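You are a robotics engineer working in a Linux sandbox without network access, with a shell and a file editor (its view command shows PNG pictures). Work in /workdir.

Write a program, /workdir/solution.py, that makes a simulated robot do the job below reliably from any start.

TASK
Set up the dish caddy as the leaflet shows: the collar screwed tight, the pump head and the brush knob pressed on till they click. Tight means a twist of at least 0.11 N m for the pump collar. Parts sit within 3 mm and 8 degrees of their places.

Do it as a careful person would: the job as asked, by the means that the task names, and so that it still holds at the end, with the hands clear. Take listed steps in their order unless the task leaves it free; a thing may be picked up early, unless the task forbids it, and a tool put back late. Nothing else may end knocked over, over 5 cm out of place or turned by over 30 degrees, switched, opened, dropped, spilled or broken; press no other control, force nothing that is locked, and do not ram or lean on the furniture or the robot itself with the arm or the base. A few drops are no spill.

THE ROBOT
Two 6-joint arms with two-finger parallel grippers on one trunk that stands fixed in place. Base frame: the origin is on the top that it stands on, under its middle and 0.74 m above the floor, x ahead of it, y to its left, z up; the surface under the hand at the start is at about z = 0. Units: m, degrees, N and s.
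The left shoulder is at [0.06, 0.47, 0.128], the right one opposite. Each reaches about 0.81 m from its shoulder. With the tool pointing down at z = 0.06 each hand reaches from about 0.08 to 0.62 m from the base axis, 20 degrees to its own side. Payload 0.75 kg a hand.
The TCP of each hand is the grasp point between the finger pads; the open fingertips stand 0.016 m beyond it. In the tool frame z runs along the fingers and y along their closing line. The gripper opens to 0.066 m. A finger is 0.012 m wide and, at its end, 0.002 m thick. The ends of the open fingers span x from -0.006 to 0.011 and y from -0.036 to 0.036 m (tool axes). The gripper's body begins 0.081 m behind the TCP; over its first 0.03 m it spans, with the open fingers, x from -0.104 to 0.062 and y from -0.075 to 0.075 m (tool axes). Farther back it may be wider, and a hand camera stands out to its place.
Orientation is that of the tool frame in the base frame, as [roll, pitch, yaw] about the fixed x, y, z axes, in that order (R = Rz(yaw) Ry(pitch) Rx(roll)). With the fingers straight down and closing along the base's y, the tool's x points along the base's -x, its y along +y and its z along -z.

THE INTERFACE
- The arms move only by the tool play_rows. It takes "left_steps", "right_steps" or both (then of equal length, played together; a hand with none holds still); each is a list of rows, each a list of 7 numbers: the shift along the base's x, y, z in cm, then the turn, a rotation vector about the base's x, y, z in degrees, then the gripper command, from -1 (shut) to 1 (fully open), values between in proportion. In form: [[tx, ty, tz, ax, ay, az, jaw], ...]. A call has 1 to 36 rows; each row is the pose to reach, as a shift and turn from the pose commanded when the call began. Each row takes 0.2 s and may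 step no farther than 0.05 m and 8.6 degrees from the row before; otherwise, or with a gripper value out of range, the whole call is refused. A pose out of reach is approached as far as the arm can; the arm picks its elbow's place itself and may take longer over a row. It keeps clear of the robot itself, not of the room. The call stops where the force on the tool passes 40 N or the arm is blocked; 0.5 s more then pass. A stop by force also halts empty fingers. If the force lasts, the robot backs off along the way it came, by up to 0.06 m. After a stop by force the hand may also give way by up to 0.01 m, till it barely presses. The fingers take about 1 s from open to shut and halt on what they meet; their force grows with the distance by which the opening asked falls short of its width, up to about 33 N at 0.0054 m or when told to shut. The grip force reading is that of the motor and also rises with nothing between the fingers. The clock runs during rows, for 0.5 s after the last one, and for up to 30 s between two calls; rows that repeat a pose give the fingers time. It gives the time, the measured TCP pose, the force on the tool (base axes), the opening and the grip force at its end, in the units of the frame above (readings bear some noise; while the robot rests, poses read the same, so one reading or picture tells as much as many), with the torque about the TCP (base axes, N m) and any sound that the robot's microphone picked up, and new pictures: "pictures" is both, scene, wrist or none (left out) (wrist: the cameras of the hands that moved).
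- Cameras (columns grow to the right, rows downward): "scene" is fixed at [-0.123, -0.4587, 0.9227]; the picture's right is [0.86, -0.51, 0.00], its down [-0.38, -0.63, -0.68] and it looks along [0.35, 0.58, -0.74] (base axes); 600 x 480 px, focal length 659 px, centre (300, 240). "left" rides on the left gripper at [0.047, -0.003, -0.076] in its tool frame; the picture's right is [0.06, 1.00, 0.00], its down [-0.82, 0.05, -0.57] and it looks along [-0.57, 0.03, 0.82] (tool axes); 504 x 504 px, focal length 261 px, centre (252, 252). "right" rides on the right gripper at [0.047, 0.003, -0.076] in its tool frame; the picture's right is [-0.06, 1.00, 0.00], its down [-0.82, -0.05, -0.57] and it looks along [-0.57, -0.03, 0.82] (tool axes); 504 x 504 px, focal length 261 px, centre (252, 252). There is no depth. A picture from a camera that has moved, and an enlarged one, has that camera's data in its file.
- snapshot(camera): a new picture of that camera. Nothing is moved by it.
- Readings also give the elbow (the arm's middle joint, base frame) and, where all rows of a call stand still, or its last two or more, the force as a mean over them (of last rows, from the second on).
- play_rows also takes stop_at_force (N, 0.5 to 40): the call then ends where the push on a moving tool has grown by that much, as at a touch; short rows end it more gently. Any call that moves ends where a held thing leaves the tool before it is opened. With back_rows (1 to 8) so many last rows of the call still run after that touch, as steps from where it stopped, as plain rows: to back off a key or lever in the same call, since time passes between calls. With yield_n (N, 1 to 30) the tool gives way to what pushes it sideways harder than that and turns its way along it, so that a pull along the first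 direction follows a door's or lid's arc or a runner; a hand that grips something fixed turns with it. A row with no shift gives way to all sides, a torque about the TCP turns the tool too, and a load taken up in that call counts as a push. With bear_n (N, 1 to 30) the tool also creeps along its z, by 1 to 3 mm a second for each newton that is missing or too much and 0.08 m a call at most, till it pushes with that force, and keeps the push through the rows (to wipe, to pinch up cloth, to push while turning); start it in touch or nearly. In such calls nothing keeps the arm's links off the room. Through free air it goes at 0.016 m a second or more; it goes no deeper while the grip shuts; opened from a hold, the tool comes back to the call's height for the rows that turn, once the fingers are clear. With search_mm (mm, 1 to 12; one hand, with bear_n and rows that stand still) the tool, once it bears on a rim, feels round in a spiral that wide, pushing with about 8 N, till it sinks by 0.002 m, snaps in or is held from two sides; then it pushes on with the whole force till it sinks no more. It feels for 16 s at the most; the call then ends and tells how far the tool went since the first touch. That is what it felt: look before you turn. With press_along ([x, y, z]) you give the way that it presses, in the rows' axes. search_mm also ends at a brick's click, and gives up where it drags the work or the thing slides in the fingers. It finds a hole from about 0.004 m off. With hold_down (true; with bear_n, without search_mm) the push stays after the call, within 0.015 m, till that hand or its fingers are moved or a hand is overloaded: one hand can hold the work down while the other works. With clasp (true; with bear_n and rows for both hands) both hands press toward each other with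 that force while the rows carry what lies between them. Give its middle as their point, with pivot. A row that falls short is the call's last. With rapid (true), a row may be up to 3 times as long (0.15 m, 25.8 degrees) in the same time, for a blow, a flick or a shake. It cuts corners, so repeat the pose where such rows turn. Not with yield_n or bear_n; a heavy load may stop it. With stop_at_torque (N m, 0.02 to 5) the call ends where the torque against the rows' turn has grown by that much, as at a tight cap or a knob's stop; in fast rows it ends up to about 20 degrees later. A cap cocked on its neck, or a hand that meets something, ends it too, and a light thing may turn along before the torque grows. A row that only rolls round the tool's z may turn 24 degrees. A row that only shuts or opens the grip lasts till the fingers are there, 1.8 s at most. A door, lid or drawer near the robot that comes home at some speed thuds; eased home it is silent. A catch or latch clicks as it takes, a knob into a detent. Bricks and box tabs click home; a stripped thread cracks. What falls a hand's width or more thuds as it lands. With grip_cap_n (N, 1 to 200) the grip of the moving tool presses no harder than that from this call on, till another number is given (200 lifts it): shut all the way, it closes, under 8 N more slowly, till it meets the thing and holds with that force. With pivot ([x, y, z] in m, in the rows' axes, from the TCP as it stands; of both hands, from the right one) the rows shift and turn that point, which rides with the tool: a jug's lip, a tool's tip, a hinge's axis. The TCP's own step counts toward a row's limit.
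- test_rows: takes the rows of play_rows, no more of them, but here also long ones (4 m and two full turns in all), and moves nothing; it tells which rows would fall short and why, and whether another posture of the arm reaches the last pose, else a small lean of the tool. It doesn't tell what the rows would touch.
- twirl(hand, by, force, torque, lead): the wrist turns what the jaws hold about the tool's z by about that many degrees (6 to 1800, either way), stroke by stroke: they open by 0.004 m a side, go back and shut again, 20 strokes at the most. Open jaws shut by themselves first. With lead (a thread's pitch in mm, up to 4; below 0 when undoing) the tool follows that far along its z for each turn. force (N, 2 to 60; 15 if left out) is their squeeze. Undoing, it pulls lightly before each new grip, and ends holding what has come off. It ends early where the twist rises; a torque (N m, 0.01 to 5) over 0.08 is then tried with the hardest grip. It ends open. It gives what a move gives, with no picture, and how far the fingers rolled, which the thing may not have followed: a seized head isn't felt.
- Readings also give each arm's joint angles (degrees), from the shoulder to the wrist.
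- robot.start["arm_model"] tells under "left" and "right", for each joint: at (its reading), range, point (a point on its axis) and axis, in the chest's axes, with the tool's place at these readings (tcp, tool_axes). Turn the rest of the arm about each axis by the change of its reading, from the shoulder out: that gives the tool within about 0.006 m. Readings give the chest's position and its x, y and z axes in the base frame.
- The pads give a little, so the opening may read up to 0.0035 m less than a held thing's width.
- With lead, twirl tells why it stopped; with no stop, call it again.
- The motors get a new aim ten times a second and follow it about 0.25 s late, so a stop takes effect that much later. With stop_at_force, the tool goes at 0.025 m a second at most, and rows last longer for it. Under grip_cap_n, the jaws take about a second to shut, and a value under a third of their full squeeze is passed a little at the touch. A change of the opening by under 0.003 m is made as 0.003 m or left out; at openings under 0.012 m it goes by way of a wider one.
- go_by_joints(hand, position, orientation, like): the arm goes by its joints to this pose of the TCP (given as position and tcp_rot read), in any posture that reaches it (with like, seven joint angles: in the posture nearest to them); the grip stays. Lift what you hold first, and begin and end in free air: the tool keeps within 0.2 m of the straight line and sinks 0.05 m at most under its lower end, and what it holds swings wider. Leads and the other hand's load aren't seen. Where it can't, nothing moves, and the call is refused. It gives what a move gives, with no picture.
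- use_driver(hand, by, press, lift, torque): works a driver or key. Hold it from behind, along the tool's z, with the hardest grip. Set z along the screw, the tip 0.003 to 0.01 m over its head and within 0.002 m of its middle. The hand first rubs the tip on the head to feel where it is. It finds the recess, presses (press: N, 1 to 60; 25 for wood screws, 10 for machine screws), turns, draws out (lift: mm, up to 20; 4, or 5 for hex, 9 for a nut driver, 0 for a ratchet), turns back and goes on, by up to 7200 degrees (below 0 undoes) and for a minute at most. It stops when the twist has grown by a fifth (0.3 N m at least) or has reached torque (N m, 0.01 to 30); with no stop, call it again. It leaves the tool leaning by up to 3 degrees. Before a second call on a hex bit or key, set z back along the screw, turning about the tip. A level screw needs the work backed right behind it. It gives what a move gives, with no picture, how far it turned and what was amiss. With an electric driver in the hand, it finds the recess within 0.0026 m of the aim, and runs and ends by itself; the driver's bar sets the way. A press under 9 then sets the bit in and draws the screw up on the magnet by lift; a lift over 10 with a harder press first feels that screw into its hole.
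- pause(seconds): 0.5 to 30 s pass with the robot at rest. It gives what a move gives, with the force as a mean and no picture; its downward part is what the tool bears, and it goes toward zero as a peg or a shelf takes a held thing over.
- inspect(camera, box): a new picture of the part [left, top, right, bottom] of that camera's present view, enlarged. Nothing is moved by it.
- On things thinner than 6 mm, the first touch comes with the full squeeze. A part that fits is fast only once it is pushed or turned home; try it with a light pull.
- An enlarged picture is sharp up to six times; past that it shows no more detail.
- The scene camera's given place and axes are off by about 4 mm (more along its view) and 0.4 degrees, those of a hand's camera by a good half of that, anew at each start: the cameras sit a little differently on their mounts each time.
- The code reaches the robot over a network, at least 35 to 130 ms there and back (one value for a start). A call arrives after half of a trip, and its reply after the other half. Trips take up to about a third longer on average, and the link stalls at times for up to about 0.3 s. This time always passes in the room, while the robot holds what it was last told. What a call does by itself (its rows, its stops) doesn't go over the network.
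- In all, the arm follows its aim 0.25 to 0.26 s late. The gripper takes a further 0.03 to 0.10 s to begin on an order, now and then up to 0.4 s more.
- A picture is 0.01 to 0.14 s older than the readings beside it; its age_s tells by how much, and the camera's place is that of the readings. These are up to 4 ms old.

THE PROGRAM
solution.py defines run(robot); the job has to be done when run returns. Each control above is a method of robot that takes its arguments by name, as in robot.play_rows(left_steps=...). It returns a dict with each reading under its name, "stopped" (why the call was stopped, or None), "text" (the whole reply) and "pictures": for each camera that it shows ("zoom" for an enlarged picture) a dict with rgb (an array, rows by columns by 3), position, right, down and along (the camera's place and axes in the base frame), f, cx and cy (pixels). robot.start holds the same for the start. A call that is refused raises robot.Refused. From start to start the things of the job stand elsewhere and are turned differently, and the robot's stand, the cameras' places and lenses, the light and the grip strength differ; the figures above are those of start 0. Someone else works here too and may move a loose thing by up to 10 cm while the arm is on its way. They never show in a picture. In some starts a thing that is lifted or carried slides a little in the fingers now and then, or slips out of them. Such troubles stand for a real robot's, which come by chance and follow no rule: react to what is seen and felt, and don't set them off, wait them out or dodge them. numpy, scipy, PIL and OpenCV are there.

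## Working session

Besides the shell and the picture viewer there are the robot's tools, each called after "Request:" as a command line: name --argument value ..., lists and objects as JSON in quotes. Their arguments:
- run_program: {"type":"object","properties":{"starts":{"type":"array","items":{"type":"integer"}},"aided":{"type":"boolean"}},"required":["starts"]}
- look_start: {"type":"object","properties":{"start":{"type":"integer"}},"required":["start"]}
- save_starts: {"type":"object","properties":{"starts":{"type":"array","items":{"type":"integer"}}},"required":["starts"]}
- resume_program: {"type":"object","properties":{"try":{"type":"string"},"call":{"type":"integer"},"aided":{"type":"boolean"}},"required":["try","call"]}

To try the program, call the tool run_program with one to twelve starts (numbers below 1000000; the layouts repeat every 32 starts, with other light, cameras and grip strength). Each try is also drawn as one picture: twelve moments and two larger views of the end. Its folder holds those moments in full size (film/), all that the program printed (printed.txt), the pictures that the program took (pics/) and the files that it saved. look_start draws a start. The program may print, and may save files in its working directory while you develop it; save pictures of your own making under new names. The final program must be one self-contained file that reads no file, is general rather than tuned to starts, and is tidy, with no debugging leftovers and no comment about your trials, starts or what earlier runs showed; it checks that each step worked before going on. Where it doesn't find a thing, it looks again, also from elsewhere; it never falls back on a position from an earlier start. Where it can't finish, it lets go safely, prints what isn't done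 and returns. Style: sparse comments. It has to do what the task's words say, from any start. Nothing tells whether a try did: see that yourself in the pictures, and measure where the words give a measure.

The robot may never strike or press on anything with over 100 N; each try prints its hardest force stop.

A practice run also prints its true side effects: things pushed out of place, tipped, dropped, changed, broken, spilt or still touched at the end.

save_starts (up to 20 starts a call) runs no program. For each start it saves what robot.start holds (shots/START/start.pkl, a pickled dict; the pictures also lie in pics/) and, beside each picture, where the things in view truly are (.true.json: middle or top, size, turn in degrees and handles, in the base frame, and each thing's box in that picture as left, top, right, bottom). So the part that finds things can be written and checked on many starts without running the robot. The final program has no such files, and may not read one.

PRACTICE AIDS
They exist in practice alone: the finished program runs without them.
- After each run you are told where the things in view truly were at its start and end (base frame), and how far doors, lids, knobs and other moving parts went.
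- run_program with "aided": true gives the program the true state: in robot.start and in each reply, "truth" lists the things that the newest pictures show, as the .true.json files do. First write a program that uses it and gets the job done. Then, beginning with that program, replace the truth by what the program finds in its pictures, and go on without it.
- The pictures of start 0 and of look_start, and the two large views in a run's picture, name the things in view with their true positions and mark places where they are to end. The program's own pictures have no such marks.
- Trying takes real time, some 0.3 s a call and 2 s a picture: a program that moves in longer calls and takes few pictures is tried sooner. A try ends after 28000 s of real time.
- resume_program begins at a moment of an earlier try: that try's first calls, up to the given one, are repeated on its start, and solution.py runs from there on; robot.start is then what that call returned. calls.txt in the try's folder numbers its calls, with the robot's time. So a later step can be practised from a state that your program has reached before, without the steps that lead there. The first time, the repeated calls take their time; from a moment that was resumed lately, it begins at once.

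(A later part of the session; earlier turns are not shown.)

```bash
cd /workdir && cat src/h_job.py
```

```text
from g_scene import *  #dev


# --------------------------------------------------------------------- job

class Step:
    """One step of the leaflet; lengths in mm.

    The part goes to seat (x, z) on its base and passes a rim at each of the heights in gates;
    below the height inside it is safe to let go. It is gripped across width with the
    fingertips at height tip, at one of yaws and within leans, and the grip may read less by give.
    Where the fingers can't follow it to its seat, it is left to slide the last drop by itself.
    A loose part has room to lie off centre on its seat.
    """

    def __init__(self, name, base, seat, gates, inside, tip, width, force,
                 yaws=range(0, 360, 15), leans=(-36, 36), give=4, drop=0, clicks=False, loose=False, part=None):
        self.name, self.part = name, part or PARTS[name]
        self.base, self.seat = base, pose((seat[0] * MM, 0, seat[1] * MM))
        self.gates, self.inside, self.drop = np.array(gates) * MM, inside * MM, drop * MM
        self.tip, self.width, self.give, self.force = tip * MM, width * MM, give * MM, force
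        self.yaws, self.leans = np.array(yaws) * DEG, np.arange(leans[0], leans[1] + 1, 6) * DEG
        self.clicks, self.loose = clicks, loose
        self.wide, self.narrow, self.ajar = np.minimum(self.width + np.array([24, 9, 7]) * MM, OPEN)
        self.hover = self.part.shape.height - self.tip + 0.03

    def for_fallen(self, part):
        return Step(self.name, None, (0, 0), [], 0, part.middle - 8, part.width, self.force,
                    (0, 180) if part.symmetry else range(0, 360, 15), (-54, 54), self.give / MM, part=part)


STEPS = (
    Step("bottle", "caddy", (-64, 6), [28], 10, 50, 50, 33, (0, 90, 180, 270)),
    Step("pump", "bottle", (0, 13), [90], 8, 95, 12, 25, leans=(-24, 24)),
    Step("collar", "pump", (0, 86), [34, 10], 4, 3, 32.5, 25, leans=(-18, 18)),
    Step("head", "pump", (0, 110.5), [10], 7.5, 3, 21, 60, (70, 90, 110, 250, 270, 290), (-18, 18), clicks=True),
    Step("cup", "caddy", (4, 20), [14], 6, 16, 54, 15, leans=(-24, 24)),
    Step("brush", "cup", (0, 3), [23], 10, 25, 44, 20, leans=(-24, 24), loose=True),
    Step("knob", "brush", (0, 36.5), [9], 6, 5, 34, 60, leans=(-18, 18), clicks=True),
    Step("basket", "caddy", (68, 6), [28], 15, 22, 38, 15, (90, 270), drop=10),
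    Step("sponge", "basket", (0, 3), [43], 15, 52, 28, 6, (90, 270), (-12, 30), give=20, loose=True),
)
STEP_OF = {step.name: step for step in STEPS}
PLAIN = "bottle", "collar", "cup", "basket"  # these show plainly on their seats
LEANS = np.arange(-54, 55, 6) * DEG
NUDGES = np.array([(0, 0), (0, 0), (1.3, 0), (-1.3, 0), (0, 1.3), (0, -1.3), (2.5, 0), (-2.5, 0)]) * MM
PITCH, THREAD = 3.3 * MM, 730 * DEG
FIRM, TIGHT = 0.17, 0.27  # readings in N m, which include the wrist's own friction
EASY, ATTEMPTS = 3.5, 7


def on_seat(seat, T):
    """The seat's pose, turned about its axis as T is."""
    return seat @ pose(yaw=yaw_of(inv(seat) @ T))


def family_mark(marks, root):
    """How well a thing showed, going by the better half of itself and all that it carries."""
    found = sorted(mark for thing, mark in marks.items() if root in thing.chain()) or [0.0]
    return np.mean(found[len(found) // 2:])


def around(T):
    """Poses to start a fit from, since a rim's inner edge may be taken for its outer one."""
    return [T @ pose((x * MM, y * MM, 0)) for x in (0, -2, 2) for y in (0, -2, 2)]


def spun(thing, T, most=25):
    """The poses that a part may have rolled to unseen: the head's body is round, but its spout isn't."""
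    spins = sorted(range(-most, most + 1, 5), key=abs) if thing.name == "head" else (0,)
    return [T @ pose(yaw=spin * DEG) for spin in spins]


def slides(hand, xs, drops, swings, ys=(0,)):
    """Shifts in mm and swings in degrees that a part can make between the fingers."""
    down = unit(-hand.world()[2, :3] * (1, 0, 1))
    return np.array([pose(PAD + (down * drop + (x, y, 0)) * MM, turn((0, swing * DEG, 0))) @ pose(-PAD)
                     for x, y, drop, swing in itertools.product(xs, ys, drops, swings)])


class Seat(Frame):
    """Where a part is to go, on a base or on the table, and how it is to be tipped on the way."""

    def __init__(self, T, base=None, gates=(0.0,), inside=0.0035, drop=0.0, tipped=np.eye(4)):
        super().__init__(T, base)
        self.gates, self.inside, self.drop, self.tipped = gates, inside, drop, tipped


class Plan:
    """A grasp in the part's frame, and the opening and the turn of the part on its seat that go with it."""

    def __init__(self, cost, at_seat, grasp, opening, spin):
        self.cost, self.at_seat, self.grasp, self.opening, self.spin = cost, at_seat, grasp, opening, spin


class Job(Scene):

    def __init__(self, robot):
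        super().__init__(robot)
        self.done, self.mishaps, self.turned = [], [], 0.0

    def seat(self, step):
        base, T = self.things[step.base], step.seat
        if step.name == "head":
            T = T @ pose(yaw=yaw_of(self.things["caddy"].world()) - yaw_of(base.world()))
        return Seat(T, base, step.gates, step.inside, step.drop)

    def lift_for(self, thing):
        if not thing.parent:
            return 0.015
        lowest_point = apply(thing.world(), thing.shape.skin)[:, 2].min()
        return thing.parent.world()[2, 3] + thing.parent.shape.height - lowest_point + 0.009

    def aversion(self, poses):
        """A cost on tool poses like those in which something has gone wrong."""
        return sum(2 * np.exp(-np.sum(((poses - T) * (3, 3, 3, 15)) ** 2, axis=(1, 2))) for T in self.mishaps)

    def plan(self, arm, step, seat):
        thing, obstacles = self.things[step.name], self.obstacles(self.things[step.name])
        leans = step.leans if seat.parent else LEANS
        tip = step.tip + step.drop if thing.parent else step.tip
        grasps = np.array([grasp_pose(tip, yaw, lean) for yaw in step.yaws for lean in leans])
        taking, giving = thing.world() @ grasps, up(seat.world() @ seat.tipped @ grasps, seat.drop)
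        openings = step.wide, step.narrow
        takes = np.array([posture_costs(arm, [(back(taking, share * step.hover), opening) for share in (0, 0.5, 1)]
                                        + [(up(taking, self.lift_for(thing)), step.width)], obstacles)
                          for opening in openings]) + [[0], [1.5]]
        give = posture_costs(arm, [(giving, step.ajar), (back(giving, step.hover), step.ajar),
                                   (up(giving, seat.gates[0] + 0.026), step.width)], obstacles)
        shape = len(step.yaws), len(leans)
        take, give = takes.min(axis=0) + self.aversion(taking), give + self.aversion(giving)
        cost = take.reshape(shape)[:, None] + give.reshape(shape) + ((leans - leans.mean()) / (24 * DEG)) ** 2
        turns = step.yaws[:, None] - step.yaws
        if thing.part.symmetry:
            cost[np.abs(wrap(turns, 2 * np.pi / thing.part.symmetry)) > DEG] = np.inf
        i, j, k = np.unravel_index(cost.argmin(), cost.shape)
        best = i * shape[1] + k
        plan = Plan(cost.min(), give.min(), grasps[best], openings[takes[:, best].argmin()], -turns[i, j])
        plan.info = np.round([cost.min(), step.yaws[i] / DEG, step.yaws[j] / DEG, leans[k] / DEG], 1)  #dev
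        return plan

    def spots(self, arm, thing, part):
        """Places on the table with room for the part, that this arm and the left one reach well."""
        cells = grid((0.26, 0.22), (0.14, 0.26), 0.02, 0.0).reshape(-1, 3)
        room = np.min([other.shape.distance(apply(inv(other.world()), cells + (0, 0, 0.01)))
                       for other in self.obstacles(thing)], axis=0) - part.shape.radius
        reaches = np.array([np.hypot(*(cells - each.shoulder)[:, :2].T) for each in (arm, self.left)])
        cost = (np.linalg.norm(cells - thing.world()[:3, 3], axis=1) - 3 * room.clip(max=0.06)
                + 4 * (reaches - 0.48).clip(0).sum(axis=0) + 4 * (0.25 - reaches[1]).clip(0))
        cost[room < 0.02], spots = np.inf, []
        while len(spots) < 4 and np.isfinite(cost.min()):
            cell = cells[cost.argmin()]
            cost[np.linalg.norm(cells - cell, axis=1) < 0.06] = np.inf
            spots.append(cell)
        return spots

    def rests(self, arm, thing, part, symmetry, tipped=np.eye(4)):
        """Seats where the part may wait: on the table, or for the pump in its holder."""
        yaws = np.arange(0, 360 / symmetry if symmetry else 1, 45) * DEG
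        if part is PARTS["pump"]:
            return [Seat(IN_HOLDER @ pose(yaw=yaw), self.things["holder"], [0.038], tipped=tipped) for yaw in yaws]
        return [Seat(pose(spot, yaw=np.arctan2(*(spot - self.left.shoulder)[1::-1]) + yaw), tipped=tipped)
                for spot in self.spots(arm, thing, part) for yaw in yaws]

    def relays(self, step, goal):
        """Ways to set the part down in a better place first, each as (cost, arm, seat)."""
        thing = self.things[step.name]
        for arm in self.arms:
            for seat in self.rests(arm, thing, thing.part, thing.part.symmetry):
                first = self.plan(arm, step, seat)
                if np.isfinite(first.cost):
                    place, thing.T = thing.T, seat.T @ pose(yaw=first.spin)
                    second = self.plan(self.left, step, goal)
                    thing.T = place
                    yield first.cost / 2 + second.cost + (2 if arm is self.right else 1), arm, seat

    def bring_nearer(self, step, goal):
        thing, direct = self.things[step.name], self.plan(self.left, step, goal)
        if direct.cost < EASY or thing.parent:
            return
        cost, arm, seat = min(self.relays(step, goal), key=lambda relay: relay[0], default=(np.inf, None, None))
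        dev_note("relay?", direct.cost, cost, arm and arm.side, seat and seat.T[:2, 3] / MM)  #dev
        if cost >= direct.cost:
            return
        if arm is self.right:
            self.park(self.left)
            self.prepare(arm, thing)
        self.put(arm, seat, self.pick(arm, step, seat))
        self.release(arm, seat)
        if arm is self.right:
            self.park(arm)

    def prepare(self, arm, thing):
        """Calibrate the second arm on the thing that it is to fetch."""
        if arm.mount is None:
            self.measure_mount(arm)
        arm.error = np.zeros(18)
        self.gauge(arm, self.views_round(arm, thing), thing)

    def sight(self, arm, thing):
        """Look at a thing, and at what it stands on; returns whether that is still where it was."""
        view, marks = self.look(arm)
        root = thing.chain()[-1]
        mark, was, hand = family_mark(marks, root), root.T, arm.hand.T
        if mark > CERTAIN:
            return view, True
        arm.hand.T, reach = np.eye(4), 0.025 if mark > CONVINCING + 0.1 else 0.12
        if self.identify([root.part], [view], was[:2, 3], (reach, reach)):
            self.refit(view, root, around(root.T), ON_TABLE)
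            if family_mark(self.fit(arm, view), root) > max(mark, CONVINCING):
                return view, np.linalg.norm(root.T[:3, 3] - was[:3, 3]) < 0.012
        root.T, arm.hand.T = was, hand
        if mark > CONVINCING:
            return view, family_mark(self.fit(arm, view), root) > CONVINCING
        self.search_for(root.name)
        return view, False

    def search_for(self, name):
        self.park(self.right)
        self.find(name)

    def take_hold(self, arm, step, seat):
        thing = self.things[step.name]
        for _ in range(3):
            plan = self.plan(arm, step, seat)
            dev_note("plan", step.name, plan.info)  #dev
            if not np.isfinite(plan.cost):
                self.cut_margin()
                self.search_for(thing.chain()[-1].name)
                raise Trouble("there is no way to grip it")
            arm.opening = plan.opening
            self.go(arm, back(thing.world() @ plan.grasp, step.hover), 0.08)
            if self.sight(arm, thing)[1]:
                break
            if arm is self.right or thing.part is not step.part:
                raise Trouble("it has been moved")
        else:
            raise Trouble("it doesn't show clearly")
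        target = thing.world() @ plan.grasp
        arm.move(back(target, step.hover - 0.02), within=1.5 * MM)
        arm.move(target, within=MM)
        self.close(arm, step)
        thing.attach(arm.hand)
        arm.held, arm.hold = thing, step
        thing.grip(pose((0, -self.grip_offset(thing, plan), 0)) @ thing.T, PAD)
        self.look(arm)
        dev_note("in hand", untwist(plan.grasp @ thing.T) / spread(1, 1, 1, 1))  #dev
        return plan.spin

    def pick(self, arm, step, seat):
        lift = self.lift_for(self.things[step.name])
        spin = self.take_hold(arm, step, seat)
        arm.retreat(up(arm.hand.world(), lift))
        return spin

    @staticmethod
    def close(arm, step):
        arm.relax()
        arm.grip(0, grip_cap_n=step.force)
        arm.grip(0)
        dev_note("gripped", arm.width / MM, arm.reply[arm.side + "_grasp_force"])  #dev
        if not -step.give < arm.width - step.width < 0.003:
            raise Trouble("the grip missed it")

    @staticmethod
    def grip_offset(thing, plan):
        """How far the gripped point was off the middle between the fingers."""
        return apply(thing.T, apply(plan.grasp, PAD))[1]

    def check_spin(self, thing, view):
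        if thing.name == "head":
            was = thing.T
            self.refit(view, thing, spun(thing, was), IN_HAND)
            T = on_seat(was, thing.T)
            thing.grip(on_seat(thing.home, T), PAD)
            thing.T = T
            dev_note("spin", yaw_of(inv(was) @ T) / DEG)  #dev

    def likely_slides(self, arm, view, floor):
        """The few poses that fit best, out of all that the held part may have slid to above that level."""
        thing, was, found, field = arm.held, arm.held.T, [], edge_field(view)
        nearby = slides(arm.hand, np.arange(-4.5, 5, 1.5), np.arange(-2.4, 3, 1.2), range(-5, 6, 2), (-1, 0, 1))
        for T in slides(arm.hand, [0], range(-12, 37, 6), range(-36, 37, 12)) @ was:
            thing.T = T
            if thing.world()[2, 3] > floor - 0.004:
                edges = visible_edges(view, thing, self.things.values())
                scores = outline_scores(view, field, edges, arm.hand.world() @ nearby @ T)
                found.append((scores.max(), nearby[scores.argmax()] @ T))
        thing.T = was
        return [T for _, T in sorted(found, key=lambda entry: -entry[0])[:8]]

    def check_slide(self, arm, view, seat):
        """Find the held part again, wherever it has slid to between the fingers."""
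        self.check_spin(arm.held, view)
        thing, was = arm.held, arm.held.T
        starts = self.likely_slides(arm, view, seat.world()[2, 3])
        doubt = 0.2 if thing.shape.height < 0.02 else 0.08
        fits = [(self.refit(view, thing, [was], IN_HAND) + doubt, thing.home)]
< truncated lines 299-436 >
...):
        """Bring the held part, with a loose one that it is fixed on, to the middle of its seat."""
        base = self.things[step.base]
        base.T = base.home = on_seat(STEP_OF[base.name].seat, base.T)
        seat = Seat(base.T @ self.seat(step).T, base.parent)
        self.line_up(arm, seat, max(self.height_over(arm, seat), 0.5 * MM), (0, 0))

    @staticmethod
    def is_loose(thing):
        return thing.name in STEP_OF and STEP_OF[thing.name].loose

    def settle(self, view, thing, spin=25):
        """Fit a part within the play that its seat gives it; returns its mark."""
        if not self.is_loose(thing):
            return self.refit(view, thing, spun(thing, thing.home, spin), spread(0.5, 0.3, 0.7, 1.5))
        middle = on_seat(STEP_OF[thing.name].seat, thing.home)
        mark = self.refit(view, thing, around(middle), spread(1.2, 0.3, 0.5, 2))
        thing.home = up(levelled(thing.T), middle[2, 3])
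        return mark

    def sits(self, arm, thing, home):
        """Whether a new picture shows the thing down on its seat rather than above it."""
        thing.T = thing.home = home
        view = self.look(arm)[0]
        if self.is_loose(thing.parent):
            self.settle(view, thing.parent)
        raised = self.refit(view, thing, [up(home, z * MM) for z in (5, 10, 16, 28)], spread(0.4, 1.5, 0.8, 1.5))
        higher = thing.T
        seated = self.settle(view, thing)
        dev_note("sits?", thing.name, round(100 * seated), round(100 * raised), round((higher - home)[2, 3] / MM), untwist(inv(home) @ thing.T) / spread(1, 1, 1, 1))  #dev
        if (higher - home)[2, 3] < 0.0045:
            seated = max(seated, raised)
        if arm.clicked or seated > max(CONVINCING + (0.1 if thing.name in PLAIN else -0.05), raised - 0.15):
            thing.T = thing.home = on_seat(thing.home, thing.T)
            return True
        thing.T, thing.home = higher if raised > CONVINCING else home, None
        return False

    def confirm(self, arm, thing, home):
        if self.sits(arm, thing, home):
            return
        height = max(0.17, (thing.parent.world() @ home)[2, 3] + 0.1)
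        for roll in (-90, 90):
            self.go(arm, self.overhead(arm, thing.parent.world()[:3, 3], height, roll))
            if self.sits(arm, thing, home):
                return
        raise Trouble("it doesn't sit right")

    def wrench(self, arm, roll, sink=0.0):
        """The tool pose that grips the collar with the wrist rolled to that angle."""
        place = (self.things["pump"].world() @ STEP_OF["collar"].seat)[:3, 3]
        T = pose(place - (0, 0, sink)) @ grasp_pose(-0.003, 0, 0, PAD * (0, 1, 1))
        return T @ pose(yaw=roll - arm.joints(T @ inv(arm.hand.T))[5])

    def roll(self, arm, end, sink=0.0):
        rolls = np.linspace(arm.q[5], end, int(abs(end - arm.q[5]) / (6 * DEG)) + 2)[1:]
        arm.follow([arm.joints(self.wrench(arm, roll, sink) @ inv(arm.hand.T)) for roll in rolls])

    def sweep(self, arm, opening):
        """The longest run of wrist angles that is free round the collar."""
        rolls = np.arange(-156, 157, 12) * DEG
        poses = np.array([self.wrench(arm, roll) for roll in rolls])
        clear = clearance(poses, opening, self.obstacles(self.things["collar"], self.things["pump"])) > 0.003
        runs, _ = ndimage.label(clear & arm.allows(arm.joints(poses)))
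        rolls = rolls[runs == np.bincount(runs, runs > 0).argmax()]
        if len(rolls) < 4 or not runs.any():
            raise Trouble("there is no room to turn it")
        return rolls[0], rolls[-1]

    def stroke(self, arm, first, last):
        """Turn the gripped collar on, in small steps near the thread's end; returns whether it is tight."""
        roll, firm = first, 0
        while roll < last or firm:
            by = 3 * DEG if firm else 6 * DEG if self.turned > THREAD - 75 * DEG else 24 * DEG
            roll, self.turned = roll + by, self.turned + by
            self.roll(arm, roll, MM + PITCH * (roll - first) / (2 * np.pi))
            dev_note("turn", round(self.turned / DEG), round(100 * arm.torque), arm.push, arm.miss(self.wrench(arm, roll)) / MM)  #dev
            firm = firm + 1 if arm.torque > FIRM else 0
            if arm.torque > TIGHT or firm > 3:
                return True
        return False

    def screw(self, arm, step):
        collar, opening = self.things["collar"], step.width + 0.012
        first, last = self.sweep(arm, opening)
        arm.opening = opening
        self.go(arm, back(self.wrench(arm, first), 0.05), 0.03)
        while self.turned < 2 * THREAD:
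            if not self.sight(arm, collar)[1]:
                raise Trouble("the caddy has been moved")
            arm.move(self.wrench(arm, first), within=0.6 * MM)
            self.close(arm, step)
            tight = self.stroke(arm, first, last - 12 * DEG)
            arm.grip(opening, grip_cap_n=200)
            collar.T = collar.home = up(step.seat, -PITCH * min(self.turned, THREAD) / (2 * np.pi))
            if tight:
                arm.retreat(back(arm.hand.world(), 0.05))
                if self.turned < THREAD - 90 * DEG:
                    raise Trouble("the twist rises before the thread's end")
                return self.confirm(arm, collar, up(step.seat, -PITCH * THREAD / (2 * np.pi)))
            self.roll(arm, first)
        raise Trouble("it doesn't come tight")

    def misfit(self, step):
        """How far a seated part is off its place, as a share of what is allowed."""
        thing = self.things[step.name]
        T = inv(self.things["caddy"].world()) @ thing.world()
        if step.name == "head":
            return abs(yaw_of(T)) / (8 * DEG)
        if step.loose or self.is_loose(thing.parent):
            return np.hypot(T[0, 3] - STEP_OF[thing.chain()[-2].name].seat[0, 3], T[1, 3]) / (3 * MM)
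        return 0.0

    def insert(self, arm, step):
        seat = self.seat(step)
        self.bring_nearer(step, seat)
        self.put(arm, seat, self.pick(arm, step, seat))
        if step.clicks:
            self.press(arm, self.over(arm, seat, 0.0), 0.013)
        if step.loose or (arm.clicked and self.is_loose(seat.parent)):
            self.centre(arm, step)
        self.release(arm, seat)

    def landing(self, arm, step):
        """The best seat to tip a fallen part onto."""
        thing, better = self.things[step.name], step.part.better
        seats = self.rests(arm, thing, better, 1, better.shape.rest @ thing.shape.upright)
        if not seats:
            raise Trouble("there is no place to stand it up")
        plans = [self.plan(arm, step, seat) for seat in seats]
        return seats[np.lexsort([[plan.at_seat for plan in plans], [plan.cost for plan in plans]])[0]]

    def tip_back(self, arm, thing):
        """Turn a fallen part in the air toward standing, and set it down."""
        part = thing.part
        step = STEP_OF[part.name].for_fallen(part)
        self.bring_nearer(step, self.landing(arm, step))
        seat = self.landing(arm, step)
        spin = self.pick(arm, step, seat)
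        thing.part, thing.shape = part.better, part.better.shape
        thing.grip(thing.T @ pose(yaw=-spin) @ inv(seat.tipped), PAD)
        self.put(arm, seat, 0.0)
        self.release(arm, seat)

    def is_back_in_holder(self, arm, pump):
        holder = self.things["holder"]
        marks = [judge(view, Thing(PARTS["pump"], IN_HOLDER, holder), [holder])[0]
                 for view in self.views_round(arm, holder, 0.2)]
        dev_note("in holder?", np.array(marks) * 100)  #dev
        if marks and np.median(marks) > DOUBTFUL:
            pump.part = PARTS["pump"]
            pump.attach(holder)
            pump.T = pump.home = IN_HOLDER
        return pump.parent is holder

    def is_on_base(self, arm, step):
        """Whether a dropped part has come down on its seat, straight or not; it is then entered there."""
        thing, seat = self.things[step.name], self.seat(step)
        if np.linalg.norm((thing.world() - seat.world())[:2, 3]) > 0.07:
            return False
        trial = Thing(step.part, on_seat(seat.T, inv(seat.parent.world()) @ thing.world()), seat.parent)
        if step.part.symmetry:
            trial.T = trial.T @ pose(yaw=-wrap(yaw_of(inv(seat.T) @ trial.T), 2 * np.pi / step.part.symmetry))
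        views = self.views_round(arm, seat, seat.world()[2, 3] + seat.gates[0] + trial.shape.height + 0.09)
        if self.perch(views, trial, seat.gates[0]) < CONVINCING + 0.1:
            return False
        thing.part = step.part
        thing.attach(seat.parent)
        thing.T = trial.T
        return True

    def stand_up(self, arm, thing):
        """Find a dropped part and tip it upright; it may have lain the other way round, so check that too."""
        if thing.dropped and self.is_on_base(arm, STEP_OF[thing.name]):
            return
        for _ in range(3):
            if thing.name == "pump" and self.is_back_in_holder(arm, thing):
                return
            self.search_for(thing.name)
            self.tell_pose(thing)
            if not thing.part.better:
                return
            while thing.part.better:
                self.tip_back(arm, thing)
            thing.fall()
        raise Trouble("it doesn't stand up")

    def adjust(self, arm, step):
        thing = self.things[step.name]
        self.take_hold(arm, step, self.seat(step))
        self.centre(arm, step)
        self.release(arm, self.seat(step))
        self.confirm(arm, thing, thing.T)

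    def straighten(self, arm, step, limits, afresh):
        """Adjust a seated part until its misfit is under a limit; afresh, look down on it first."""
        thing = self.things[step.name]
        for limit in limits:
            if afresh:
                self.go(arm, self.plumb(arm, thing))
                self.settle(self.look(arm)[0], thing.parent if self.is_loose(thing.parent) else thing, 180)
            dev_note("misfit", step.name, round(100 * self.misfit(step)), dev_misfit(arm, step))  #dev
            if self.misfit(step) < limit:
                return
            self.adjust(arm, step)

    def do(self, step, adjustments):
        arm = self.left
        if step.name not in self.things:
            self.find("holder" if step.name == "pump" else step.name)
        thing = self.things[step.name]
        if thing.dropped or thing.part.better:
            self.stand_up(arm, thing)
        fastened = arm.clicked or (step.name == "collar" and self.turned > 0)
        if not fastened and (thing.home is None or thing.parent is not self.things[step.base]):
            self.insert(arm, step)
        if thing.home is None:
            self.confirm(arm, thing, thing.T)
        if step.name == "collar":
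            self.screw(arm, step)
        if step.clicks and not arm.clicked:
            self.press_on_top(arm, thing)
            self.confirm(arm, thing, thing.home)
            if not arm.clicked:
                raise Trouble("it doesn't click")
        self.straighten(arm, step, (0.45, 0.55, 0.7)[:adjustments], step.name == "sponge")

    def review(self, step, adjustments):
        self.straighten(self.left, step, (0.75, 0.85)[:adjustments], True)

    def refuges(self, arm):
        """Places for the held part, however it has slid in the fingers, each as (cost, seat)."""
        thing, opening = arm.held, arm.hold.ajar
        for seat in self.rests(arm, thing, thing.part, 1):
            T = seat.world() @ inv(thing.T)
            if not seat.parent:
                drop = max(0.002 - apply(T, gripper_corners(opening))[:, 2].min(), 0.0)
                seat, T = Seat(seat.T, None, [drop + 0.008], drop + 0.012, drop), up(T, drop)
            stages = [(up(T, height)[None], opening) for height in (0, seat.gates[0] + 0.024)]
            cost = posture_costs(arm, stages, self.obstacles(thing)) + self.aversion(T[None])
            yield cost[0] + 3 * np.linalg.norm((T - arm.hand.world())[:2, 3]), seat

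    def set_aside(self, arm):
        arm.retreat(up(arm.hand.world(), 0.01))
        cost, seat = min(self.refuges(arm), key=lambda refuge: refuge[0], default=(np.inf, None))
        dev_note("refuge", cost, seat and seat.T[:2, 3] / MM, seat and seat.drop / MM)  #dev
        if not np.isfinite(cost):
            raise Trouble("there is no place to set it down")
        self.put(arm, seat, 0.0)
        self.release(arm, seat)

    def let_go(self, arm, step):
        """Get the hand empty and clear after a trouble."""
        for attempt in range(5):
            try:
                if arm.held:
                    arm.grip(0)
                if arm.has_lost_hold():
                    self.lose(arm)
                if arm.held and np.linalg.norm((arm.held.world() - self.seat(step).world())[:3, 3]) < step.inside:
                    return self.release(arm, self.seat(step))
                if arm.held and attempt < 3:
                    return self.set_aside(arm)
                if arm.held:
                    arm.touch_down()
                    self.lose(arm)
                if arm.opening == 0:
                    arm.grip(arm.width + 0.007, grip_cap_n=200)
                return arm.retreat(back(arm.hand.world(), 0.03))
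            except Trouble as trouble:
                print(f"letting go: {trouble}")
                self.mishaps.append(arm.hand.world())

    @staticmethod
    def lose(arm):
        arm.held.fall()
        arm.held = None

    def carry_out(self, action, step):
        self.left.clicked = step.name in self.done
        for attempt in range(ATTEMPTS):
            try:
                self.park(self.right)
                return action(step, ATTEMPTS - 1 - attempt)
            except Trouble as trouble:
                print(f"{step.name}: {trouble}")
            for arm in self.arms:
                if not arm.parked:
                    self.mishaps.append(arm.hand.world())
                    self.let_go(arm, step)
        raise Trouble(f"the {step.name} could not be fitted")

    def work(self):
        try:
            self.survey(SURVEY)
        except Trouble as trouble:
            print(f"looking round: {trouble}")
            self.survey(SECOND_SURVEY + SURVEY)
        dev_survey(self)  #dev
        for step in STEPS:
            self.carry_out(self.do, step)
            self.done.append(step.name)
        for name in ("head", "knob"):  # these stay free to move, so later steps may have nudged them
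            self.carry_out(self.review, STEP_OF[name])


def run(robot):
    robot = dev_wrap(robot)  #dev
    job = Job(robot)
    DEV_JOB.append(job)  #dev
    try:
        job.work()
    except Trouble as trouble:
        print("Stopped:", trouble)
    for arm in job.arms:
        with contextlib.suppress(Trouble):
            job.park(arm)
    missing = [step.name for step in STEPS if step.name not in job.done or job.misfit(step) > 1]
    print("Not done: " + ", ".join(missing) if missing else "The caddy is set up.")
    dev_save(job)  #dev
```

```bash
cd /workdir && sed -n 295,440p src/h_job.py
```

```text
        thing, was = arm.held, arm.held.T
        starts = self.likely_slides(arm, view, seat.world()[2, 3])
        doubt = 0.2 if thing.shape.height < 0.02 else 0.08
        fits = [(self.refit(view, thing, [was], IN_HAND) + doubt, thing.home)]
        for _ in range(2):
            for start in starts:
                mark = self.refit(view, thing, [start], SLIDING)
                fits.append((mark * (mark > CONVINCING - 0.1), thing.T))
            mark, T = max(fits, key=lambda fit: fit[0])
            starts = slides(arm.hand, (-1.5, 0, 1.5), (-3, 0, 3), (-5, 0, 5)) @ T if mark < 0.8 else []
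        mark, T = max(fits, key=lambda fit: fit[0])
        thing.grip(T, PAD)
        if T is fits[0][1]:
            thing.T = was
        else:
            self.check_spin(thing, view)
        dev_note("slide", round(100 * (fits[0][0] - doubt)), round(100 * mark), untwist(inv(pose(PAD)) @ thing.T @ inv(was) @ pose(PAD)) / spread(1, 1, 1, 1))  #dev

    def over(self, arm, seat, height, nudge=(0, 0)):
        """The tool pose that has the held part this far above the seat, and nudged along the hand's x and y."""
        thing = arm.held
        spin = yaw_of(inv(seat.world()) @ thing.world())
        if thing.part.symmetry:
            spin -= wrap(spin, 2 * np.pi / thing.part.symmetry)
        T = seat.world() @ pose((0, 0, height), yaw=spin) @ inv(thing.T)
        return shifted(T, T[:3, :2] @ nudge * (1, 1, 0))

    def height_over(self, arm, seat):
        return (inv(seat.world()) @ arm.held.world())[2, 3]

    def line_up(self, arm, seat, height, nudge):
        for _ in range(4):
            target, foot = self.over(arm, seat, height, nudge), arm.held.T[:3, 3]
            arm.move(target, within=0.6 * MM, point=foot, tries=4)
            self.look(arm)
            off = arm.miss(self.over(arm, seat, height, nudge), arm.held.T[:3, 3])
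            dev_note("offer", height / MM, off / MM)  #dev
            if np.hypot(*off[:2]) < 0.9 * MM:
                return

    def lower(self, arm, seat, gate, end, nudge):
        """Feel the way down through a gate; returns the height that the part has come to."""
        aim = reached = self.height_over(arm, seat)
        deepest = end if end > 0 else -0.002 if arm.hold.loose else -0.009
        while aim > deepest and not arm.clicked and arm.push < 25:
            lag = reached - aim
            if lag > (0.002 if reached < 0.002 else 0.004):
                break
            free = lag < 0.002 and aim < gate - 0.002
            aim = max(aim - 0.01, end) if free and aim > end + 0.003 else min(aim - 0.003, gate - 0.001)
            arm.follow(arm.line(self.over(arm, seat, aim, nudge), 0.006))
            reached = self.height_over(arm, seat)
            dev_note("down", aim / MM, arm.miss(self.over(arm, seat, aim), arm.held.T[:3, 3]) / MM, np.array(arm.reply[arm.side + "_force"]))  #dev
        return reached

    def wiggle(self, arm, seat):
        """Circle the held part on the rim that it has caught on."""
        height, angles = self.height_over(arm, seat) - 0.0025, np.linspace(0, 4 * np.pi, 21)[1:]
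        radii = 0.0022 * np.sqrt(np.abs(np.sin(angles / 4)))
        arm.follow([arm.joints(self.over(arm, seat, height, nudge) @ inv(arm.hand.T))
                    for nudge in zip(radii * np.cos(angles), radii * np.sin(angles))])
        dev_note("wiggled", height / MM + 2.5, self.height_over(arm, seat) / MM)  #dev

    def put(self, arm, seat, spin):
        """Carry the held part over its seat and let it down until it rests there."""
        thing, top = arm.held, seat.gates[0]
        for _ in range(3):
            self.go(arm, seat.world() @ pose((0, 0, top + 0.024), yaw=spin) @ inv(thing.T), 0.03)
            view, in_place = self.sight(arm, seat.parent) if seat.parent else (self.look(arm)[0], True)
            if in_place:
                break
        else:
            raise Trouble(f"the {seat.parent.name} doesn't show clearly")
        self.check_slide(arm, view, seat)
        for nudge in NUDGES:
            resting = self.over(arm, seat, seat.drop if seat.parent else seat.drop + 0.004)
            if clearance(resting[None], arm.width, self.obstacles(thing))[0] < -MM:
                raise Trouble("it has slid in the fingers")
            for gate, end in zip(seat.gates, [*(np.array(seat.gates[1:]) + 0.006), seat.drop]):
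                self.line_up(arm, seat, gate + 0.004, nudge)
                reached = self.lower(arm, seat, gate, end, nudge)
                if arm.hold.clicks and seat.parent and not arm.clicked and reached > seat.inside:
                    self.wiggle(arm, seat)
                    reached = self.lower(arm, seat, gate, end, nudge)
                if reached > end + 0.0035:
                    break
            self.check_slide(arm, self.look(arm)[0], seat)
            dev_note("rests at", reached / MM, self.height_over(arm, seat) / MM)  #dev
            if arm.clicked or max(reached, self.height_over(arm, seat) - MM) < seat.inside:
                return
            arm.retreat(up(arm.hand.world(), top + 0.006 - self.height_over(arm, seat)))
        raise Trouble("it doesn't go in")

    def press(self, arm, target, deepest):
        """Push straight down past a pose until the part under the hand clicks."""
        nudge = np.zeros(3)
        for depth in np.arange(0.004, deepest, 0.002):
            if arm.clicked or arm.push > 32:
                break
            arm.follow(arm.line(shifted(target, nudge - (0, 0, depth)), 0.006))
            nudge[:2] -= 0.6 * arm.miss(target)[:2]
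            dev_note("press", depth / MM, arm.miss(target) / MM, np.array(arm.reply[arm.side + "_force"]))  #dev

    def press_on_top(self, arm, thing):
        """Press a part home with the shut fingertips."""
        grasps = np.array([grasp_pose(thing.shape.height, yaw * DEG, 0) for yaw in range(0, 360, 30)])
        poses = thing.world() @ grasps
        cost = posture_costs(arm, [(poses, 0.0), (up(poses, 0.03), 0.0)], self.obstacles(thing))
        arm.opening = 0.03
        self.go(arm, up(poses[cost.argmin()], 0.03), 0.03)
        if not self.sight(arm, thing)[1]:
            raise Trouble("the caddy has been moved")
        target = thing.world() @ grasps[cost.argmin()]
        arm.grip(0.002, grip_cap_n=200)
        arm.move(up(target, 0.005), within=0.8 * MM)
        self.press(arm, target, 0.018)
        arm.retreat(up(target, 0.04))
        arm.grip(0.03)

    def release(self, arm, seat):
        thing, gripped = arm.held, apply(inv(arm.held.home), PAD)
        arm.relax()
        thing.attach(seat.parent)
        thing.T = on_seat(seat.T, thing.T) if seat.parent else levelled(thing.T)
        arm.held = None
        self.withdraw(arm, arm.hold, gripped)

    def withdraw(self, arm, step, gripped):
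        """Open as wide as there is room for, and draw back with the gripped point midway between the fingers."""
        thing, here = self.things[step.name], arm.hand.world()
        openings = np.linspace(step.ajar, min(step.width + 0.032, OPEN), 7)
        gaps = np.array([clearance(np.array([here, back(here, step.hover / 2)]), opening,
                                   self.obstacles(thing)).min() for opening in openings])
        arm.grip(openings[gaps >= min(gaps[0] - 0.5 * MM, 0.003)].max(), grip_cap_n=200)
        aside = apply(inv(arm.hand.world()) @ thing.world(), gripped)[1]
        dev_note("opened", arm.width / MM, "aside", aside / MM)  #dev
        centred = arm.hand.world() @ pose((0, aside, 0))
        if abs(aside) > 0.25 * (arm.opening - step.width):
            arm.retreat(centred)
        arm.retreat(back(centred, step.hover))

    def centre(self, arm, step):
        """Bring the held part, with a loose one that it is fixed on, to the middle of its seat."""
        base = self.things[step.base]
        base.T = base.home = on_seat(STEP_OF[base.name].seat, base.T)
        seat = Seat(base.T @ self.seat(step).T, base.parent)
```

```bash
cd /workdir && cat src/g_scene.py
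```

```text
from f_plan import *  #dev


# ------------------------------------------------------------------- scene

WORK_AREA = (0.24, 0.2), (0.3, 0.4)
SURVEY = ((-10, 0.16, 0.3, -10), (-20, 0.19, 0.36, 0), (-40, 0.16, 0.3, -10),
          (-60, 0.39, 0.3, -10), (-60, 0.43, 0.3, 10), (-80, 0.35, 0.3, -10))
SECOND_SURVEY = ((-75, 0.3, 0.22, 0, 90), (-70, 0.45, 0.2, 10, -90), (-55, 0.47, 0.2, 20, 90),
                 (-45, 0.4, 0.22, 0, 150), (-25, 0.33, 0.22, 0, -120), (0, 0.28, 0.22, 0, 100))
HAND_PLAY = spread(0.8, 0.8, 0.2, 0.2)
ON_TABLE = spread(2, 0.3, 0.05, 2)
ON_SEAT = spread(0.3, 0.15, 0.4, 0.4)
LOOSE = spread(1.5, 1.5, 1.5, 1.5)
IN_HAND = np.array([0.3 * MM, 0.3 * MM, 0.1 * MM, 0.4 * DEG, DEG, 1.5 * DEG])
SLIDING = IN_HAND * (10, 2, 25, 2, 4, 1.5)
DOUBTFUL, CONVINCING, CERTAIN = 0.3, 0.45, 0.68
STRETCHED = 21 * DEG


def best_first(ranked, good):
    """Fallen poses show fewer edges and fit easily, so a good mark of a standing part goes before them."""
    return sorted(ranked, key=lambda entry: -entry[0] - (entry[0] > good and not entry[1].part.better))


def perches(shape, rim):
    """Poses of a part over its seat: straight, or tipped between two sides of the rim with a corner sunk in."""
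    poses = [pose((0, 0, height)) for height in np.linspace(0, rim, 5)]
    for yaw, tilt in itertools.product(np.arange(0, 360, 30) * DEG, np.arange(6, 85, 6) * DEG):
        way = np.array([np.cos(yaw), np.sin(yaw), 0])
        half = (shape.skin @ way).max()
        corner = way * half * np.cos(2 * tilt) + (0, 0, max(rim - half * np.sin(2 * tilt), 0))
        poses.append(pose(corner, turn(np.cross((0, 0, tilt), way))) @ pose(-way * half))
    return poses


def find_leaflet(views, side):
    """A leaflet shows as a long step from the table's grey up to white."""
    cell, span = 0.002, 210
    cells = grid((0.5, 0.25 * side), (0.1, 0.32), cell, 0.0)
    rises, counts = 0.0, 0.5
    for view in views:
        pixels = view.pixels(cells)
        seen = view.shows(pixels) & (np.linalg.norm(cells - view.camera.world()[:3, 3], axis=2) < view.range)
        light, both = view.colours(pixels)[..., 2], seen[:, 4:] & seen[:, :-4]
        rises = rises + np.clip(light[:, 4:] - light[:, :-4], -0.1, 0.35) * (light[:, :-4] > -0.6) * both
        counts = counts + both
    score = ndimage.uniform_filter1d(rises / counts, span, axis=0)[span // 2:-span // 2]
    row = score.max(axis=1).argmax()
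    column = np.argmax(score[row] > 0.7 * score[row].max())
    return [leaflet_fixture(*cells[row + span // 2, column + 3, :2])] if score.max() > 0.03 else []


class Scene:
    """Where the things are, as far as the pictures have shown."""

    def __init__(self, robot):
        self.left, self.right = self.arms = Arm(robot, "left"), Arm(robot, "right")
        self.margin, self.leaflets, self.things = 12, [], {}
        self.body = robot_fixtures(self.arms, self.margin)
        self.robot = robot  #dev

    def obstacles(self, *but):
        things = [thing for thing in self.things.values() if not set(but) & set(thing.chain())]
        return self.body + self.leaflets + things

    def cut_margin(self):
        """Plan closer to the robot's body; its own guard still keeps the arms off it."""
        self.margin = max(self.margin - 5, 0)
        self.body = robot_fixtures(self.arms, self.margin)

    def picture(self, arm):
        arm.play([arm.aim], pictures="wrist")
        return View(arm.reply["pictures"][arm.side], Frame(arm.mount, arm.hand), arm.width)

    def go(self, arm, target, floor=0.15):
        if arm.elbow < STRETCHED and not arm.held and arm.hand.world()[2, 3] > 0.14:
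            arm.fold()
        stations = route(arm, target, self.obstacles(arm.held), floor)
        arm.hand.T = np.eye(4)
        arm.travel(*stations)

    def view_from(self, arm, target):
        self.go(arm, target, 0.17)
        return self.picture(arm)

    def views_round(self, arm, thing, height=0.17):
        poses = []
        for roll in (-100, 0, 100):
            with contextlib.suppress(Trouble):
                poses.append(self.overhead(arm, thing.world()[:3, 3], height, roll))
        return [self.view_from(arm, T) for T in poses]

    def station(self, arm, bearing, radius, height, lean, roll=0):
        """A tool pose by its bearing from the shoulder; the right arm's is mirrored."""
        above = pose(arm.shoulder * (1, 1, 0), yaw=bearing * DEG * np.sign(arm.shoulder[1]))
        return above @ pose((radius, 0, height), turn((0, -lean * DEG, 0))) @ DOWN @ pose(yaw=roll * DEG)

    def overhead(self, arm, point, height, roll):
        """A pose over the point, or as near to that as reach and the obstacles allow."""
        x, y = point[:2] - arm.shoulder[:2]
        for inward in np.arange(0, 0.2, 0.02):
            T = self.station(arm, np.arctan2(y, x) / DEG * np.sign(arm.shoulder[1]), np.hypot(x, y) - inward,
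                             height, 150 * inward, roll)
            q, gap = arm.joints(T), clearance(T[None], OPEN, self.obstacles(arm.held), arm.held)[0]
            if arm.allows(q) and q[2] > 1.5 * STRETCHED and gap > 0.025:
                return T
        raise Trouble("no place to look from")

    def plumb(self, arm, thing):
        """A pose with the camera straight over a thing, so that heights don't shift what it shows there."""
        for height in (0.155, 0.185, 0.215):
            eye = thing.world()[:3, 3] + (0, 0, thing.shape.height + height)
            poses = np.array([pose(eye, turn((0, 0, yaw * DEG)) @ turn((0, lean * DEG, 0))) @ DOWN
                              @ pose(-arm.mount[:3, 3]) for yaw in range(0, 360, 15) for lean in (14, 24)])
            cost = posture_costs(arm, [(poses, OPEN)], self.obstacles())
            if np.isfinite(cost.min()):
                return poses[np.argmin(cost + np.nan_to_num(np.abs(arm.joints(poses) - arm.q).max(axis=1)) / 2)]
        return self.overhead(arm, thing.world()[:3, 3], 0.22, 0)

    def park(self, arm):
        if not arm.parked:
            self.go(arm, self.station(arm, 0, 0.27, 0.3, 0), 0.27)
            arm.parked = True

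    def measure_mount(self, arm):
        pictures = []
        for opening in (0.012, 0.035, OPEN):
            arm.grip(opening, pictures="wrist")
            pictures.append((arm.reply["pictures"][arm.side], arm.width))
        arm.mount = find_mount(pictures, inv(arm.links(arm.q)[-1]) @ placement(pictures[-1][0]))

    def candidates(self, part, views, centre, half):
        """Supposed places of a part with their marks, the best first."""
        found, known = [], self.things.get(part.name)
        riders = [thing for thing in self.things.values() if known in thing.chain()[1:]]
        others = [thing for thing in self.things.values() if known not in thing.chain()]
        for view in views:
            for T in stencil_of(part).search(view, centre, half):
                thing = Thing(part, T)
                load = [Thing(rider.part, inv(known.world()) @ rider.world(), thing) for rider in riders]
                mark, seen = judge(view, thing, others + load)
                found.append((mark * min(1.0, 0.25 + seen), thing, view))
        return sorted(found, key=lambda entry: -entry[0])

    def sightings(self, view, things):
        found = []
        for thing in things:
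            edges = visible_edges(view, thing, self.things.values())
            edges = edges[~view.dazzled(view.pixels(apply(thing.world(), edges[:, :3])))]
            if len(edges) > 8:
                found.append((view, thing, edges))
        return found

    def anchor(self, view, thing):
        """Set a view's hand so that the thing shows where it is known to be."""
        hand, fits = view.camera.parent, [(0.5, np.eye(4), None)]
        for mark, seen, _ in self.candidates(thing.part, [view], thing.T[:2, 3], (0.06, 0.06)):
            spin = wrap(yaw_of(seen.T) - yaw_of(thing.T), 2 * np.pi / (thing.part.symmetry or 360))
            if mark > 0.2 and abs(spin) < 20 * DEG:
                shown = seen.T @ pose(yaw=yaw_of(thing.T) + spin - yaw_of(seen.T))
                hand.T = inv(hand.parent.world()) @ thing.T @ inv(shown) @ hand.parent.world()
                matches = refine(self.sightings(view, [thing]), {hand: (hand.T, spread(10, 10, 3, 3))}, (6, 4, 3, 2))
                fits += [(mark_of([match]), hand.T, match) for match in matches if len(match.weight) > 60]
        _, hand.T, match = max(fits, key=lambda fit: fit[0])
        return match

    def priors(self, arm, views, things):
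        priors = {arm: (np.zeros(18), arm.ERROR_SPREAD)}
        priors.update({view.camera.parent: (np.eye(4), HAND_PLAY / 2) for view in views})
        priors.update({thing: (levelled(thing.T), spread(30, 0.01, 0.01, 10)) for thing in things})
        return priors

    def reconcile(self, arm, matches, free):
        for scale in (30, 1.5):
            solve(matches, self.priors(arm, [match.view for match in matches], free), scale)

    def gauge(self, arm, views, thing, free=()):
        """Calibrate the arm on a thing, leaving out the views that disagree with the rest."""
        matches = []
        for match in filter(None, (self.anchor(view, thing) for view in views)):
            matches.append(match)
            self.reconcile(arm, matches, free)
        while len(matches) > 2:
            marks = [mark_of([match]) for match in matches]
            if min(marks) > 0.75 * np.median(marks):
                break
            matches.pop(np.argmin(marks)).view.camera.parent.T = np.eye(4)
            self.reconcile(arm, matches, free)
        dev_note("gauged", len(matches), "of", len(views), [round(100 * mark_of([match])) for match in matches])  #dev
        if len(matches) < 2:
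            arm.error = np.zeros(18)
            raise Trouble(f"the {thing.name} doesn't show well enough")

    def survey(self, stations):
        arm, self.things = self.left, {}
        self.park(self.right)
        self.go(arm, self.station(arm, *SURVEY[0]), 0.27)
        self.measure_mount(arm)
        views = [self.view_from(arm, self.station(arm, *place)) for place in stations]
        found = self.candidates(PARTS["caddy"], views, *WORK_AREA)
        if not found:
            raise Trouble("the caddy isn't in sight")
        _, caddy, first = found[0]
        caddy.T, self.things["caddy"] = levelled(caddy.T), caddy
        views.sort(key=lambda view: view is not first)
        views += [self.view_from(arm, self.overhead(arm, caddy.T[:3, 3], height, roll))
                  for height, roll in ((0.22, -120), (0.19, 100))]
        self.gauge(arm, views, caddy, [caddy])
        self.identify([part for part in PARTS.values() if part.name not in ("caddy", "pump")], views, *WORK_AREA)
        standing = [thing for thing in self.things.values() if not thing.parent]
        sightings = [entry for view in views for entry in self.sightings(view, standing)]
        refine(sightings, self.priors(arm, views, standing), (5, 4, 3, 2, 2))
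        self.recentre(arm, [view.camera.parent.parent.q for view in views])
        self.leaflets = find_leaflet(views, 1) + find_leaflet(views, -1)

    def recentre(self, arm, postures):
        """Pictures don't fix the scene as a whole, so lay it where the arm's readings need the least correction."""
        read = np.array([arm.links(q)[-1][:2, 3] for q in postures])
        fitted = np.array([arm.tool(q)[:2, 3] for q in postures])
        spin = np.angle(np.vdot(*((points - points.mean(axis=0)) @ (1, 1j) for points in (fitted, read))))
        T = pose((*read.mean(axis=0), 0), yaw=spin) @ pose((*-fitted.mean(axis=0), 0))
        arm.error = np.r_[arm.error[:6], untwist(T @ twist(arm.error[6:12])), arm.error[12:]]
        for thing in self.standing():
            thing.T = T @ thing.T

    def identify(self, parts, views, centre, half):
        """Give each part the place that most views agree on, and no place to two things."""
        ranked, wanted = [], {part.name for part in parts}
        for part in parts:
            for mark, thing, _ in self.candidates(part, views, centre, half)[:5]:
                marks = [(mark, 1.0)] + [self.opinion(view, thing) for view in views if
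                                         np.linalg.norm(view.camera.world()[:3, 3] - thing.T[:3, 3]) < view.range]
                marks, seen = np.array(marks).T
                ranked.append(((mark + marks @ seen / seen.sum()) / 2, thing))
                dev_note("  maybe", part.name, part.poses.index(part) if part in part.poses else 0, round(100 * ranked[-1][0]), thing.T[:2, 3] / MM) if len(wanted) == 1 else 0  #dev
        for mark, thing in best_first(ranked, CONVINCING + 0.05):
            taken = any(other.shape.distance(apply(inv(other.world()), thing.T[:3, 3] + (0, 0, 0.01))) < 0.012
                        for other in self.standing(wanted) + self.leaflets)
            if thing.name in wanted and not taken and mark > DOUBTFUL:
                wanted.remove(thing.name)
                self.enter(thing)
                dev_note("found", thing.name, round(100 * mark), thing.T[:2, 3] / MM)  #dev
        return not wanted

    def standing(self, but=()):
        return [thing for thing in self.things.values() if not thing.parent and thing.name not in but]

    def enter(self, found):
        thing = self.things.setdefault(found.name, found)
        thing.part = found.part
        thing.attach(None)
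        period = 2 * np.pi / (thing.part.symmetry or 360)
        thing.T = levelled(found.T) @ pose(yaw=period * round((yaw_of(thing.T) - yaw_of(found.T)) / period))
        if thing.name == "holder" and "pump" not in self.things:
            self.things["pump"] = Thing(PARTS["pump"], IN_HOLDER, thing)

    def opinion(self, view, thing):
        trial, known = Thing(thing.part, thing.T), self.things.get(thing.name)
        others = [other for other in self.things.values() if known not in other.chain()]
        mark, seen = judge(view, trial, others)
        if thing.name in ("holder", "brush") and "pump" not in self.things:
            pump, shown = judge(view, Thing(PARTS["pump"], trial.T @ IN_HOLDER), [trial])
            if shown:
                mark += (pump - 0.3) * (0.6 if thing.name == "holder" else -0.6)
        return mark, seen

    def find(self, name):
        """Look for a thing round its last place, then all over the table."""
        arm, views, parts = self.left, [], PARTS[name].poses
        if name in self.things:
            views = self.views_round(arm, self.things[name], 0.19 + 0.1 * bool(arm.held))
            if self.identify(parts, views, self.things[name].world()[:2, 3], (0.13, 0.13)):
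                return
        for stations in (SURVEY, SECOND_SURVEY):
            views += [self.view_from(arm, self.station(arm, *place)) for place in stations]
            if self.identify(parts, views, *WORK_AREA):
                return
        raise Trouble(f"the {name} isn't in sight")

    def agreement(self, views, thing):
        """Fit a supposed thing to all the views at once; returns its mark."""
        others = [other for other in self.things.values() if other.name != thing.name]
        priors = {thing: (levelled(thing.T), ON_TABLE)}
        for view in views:
            view.camera.parent.T = np.eye(4)
            priors[view.camera.parent] = np.eye(4), HAND_PLAY / 2
        sightings = [(view, thing, visible_edges(view, thing, others)) for view in views]
        return mark_of(refine([entry for entry in sightings if len(entry[2]) > 8], priors, (6, 4, 3, 2)))

    def tell_pose(self, thing):
        """Look at a part from three sides to tell how it lies."""
        views = self.views_round(self.left, thing)
        found = [found for part in thing.part.poses
                 for _, found, _ in self.candidates(part, views, thing.T[:2, 3], (0.04, 0.04))[:6]]
        ranked = [(self.agreement(views, each), each) for each in found]
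        dev_note("poses", *[f"{each.part.poses.index(each.part)}:{mark:.2f}" for mark, each in sorted(ranked, key=lambda e: -e[0])[:8]])  #dev
        if ranked:
            self.enter(best_first(ranked, CONVINCING + 0.15)[0][1])

    def perch(self, views, thing, rim):
        """Fit a supposed thing to all the ways it may lie over its seat; returns its mark."""
        others = [other for other in self.things.values() if other.name != thing.name]
        family = [other for other in others if thing.chain()[-1] in other.chain()]
        for view in views:
            refine(self.sightings(view, family), {view.camera.parent: (np.eye(4), HAND_PLAY)}, (8, 6, 4, 2))
        seated, fields, found = thing.T, [edge_field(view) for view in views], []
        nearby = np.array([pose(shift) for shift in itertools.product(np.linspace(-5, 5, 5) * MM, repeat=3)])
        for T in perches(thing.shape, rim):
            thing.T = seated @ T
            poses = thing.parent.world() @ nearby @ thing.T
            scores = sum(outline_scores(view, field, visible_edges(view, thing, others), poses)
                         for view, field in zip(views, fields))
            found.append((np.max(scores), nearby[np.argmax(scores)] @ thing.T))
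        fits = []
        for _, T in sorted(found, key=lambda entry: -entry[0])[:12]:
            thing.T = T
            for reaches in ((6, 4), (3, 2)):
                sightings = [(view, thing, visible_edges(view, thing, others)) for view in views]
                matches = refine([entry for entry in sightings if len(entry[2]) > 8], {thing: (T, 3 * LOOSE)}, reaches)
            fits.append((mark_of(matches) * ((thing.T - seated)[2, 3] > -0.003), thing.T))
        mark, thing.T = max(fits, key=lambda fit: fit[0])
        dev_perch(self, views, thing, seated, rim, fits)  #dev
        return mark

    def belief(self, thing):
        """The pose that a thing is expected in, and how far it may be from that."""
        if thing.home is not None:
            return thing.home, ON_SEAT if isinstance(thing.parent, Thing) else IN_HAND
        if thing.parent or tilt_of(thing.T) > 3 * DEG:
            return thing.T, LOOSE
        return levelled(thing.T), ON_TABLE

    def look(self, arm):
        """Take a picture and fit the hand and the things in it; returns the view and the things' marks."""
        view = self.picture(arm)
        if arm.has_lost_hold():
            raise Trouble(f"the {arm.held.name} slipped out")
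        if arm.held:
            arm.held.squeeze(arm.width)
        return view, self.fit(arm, view)

    def fit(self, arm, view):
        near = [thing for thing in self.things.values()
                if np.linalg.norm(thing.world()[:2, 3] - arm.hand.world()[:2, 3]) < 0.18]
        sightings = self.sightings(view, near)
        before = {thing: thing.T for _, thing, _ in sightings}
        priors = {arm.hand: (np.eye(4), HAND_PLAY), **{thing: self.belief(thing) for thing in before}}
        refine(sightings, priors, (8, 6, 4, 3))
        marks = {match.frame: mark_of([match]) for match in refine(self.sightings(view, before), priors, (2, 2))}
        for thing, T in before.items():
            if marks.get(thing, 0) < DOUBTFUL:
                thing.T = T
        dev_look(self, arm, view, marks)  #dev
        return marks

    def refit(self, view, thing, starts, freedom=2 * LOOSE):
        """Fit a thing and its riders from each of these poses in its parent; keep the best and return its mark."""
        thing.T, tried = starts[0], []
        sightings = self.sightings(view, [other for other in self.things.values() if thing in other.chain()])
        if not sightings:
            return 0.0
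        for T in starts:
            thing.T = T
            mark = mark_of(refine(sightings, {thing: (T, freedom)}, (6, 4, 2)))
            tried.append((mark - 0.05 * bool(tried), thing.T))
        mark, T = max(tried, key=lambda entry: entry[0])
        thing.T = T if mark > DOUBTFUL else starts[0]
        return mark
```

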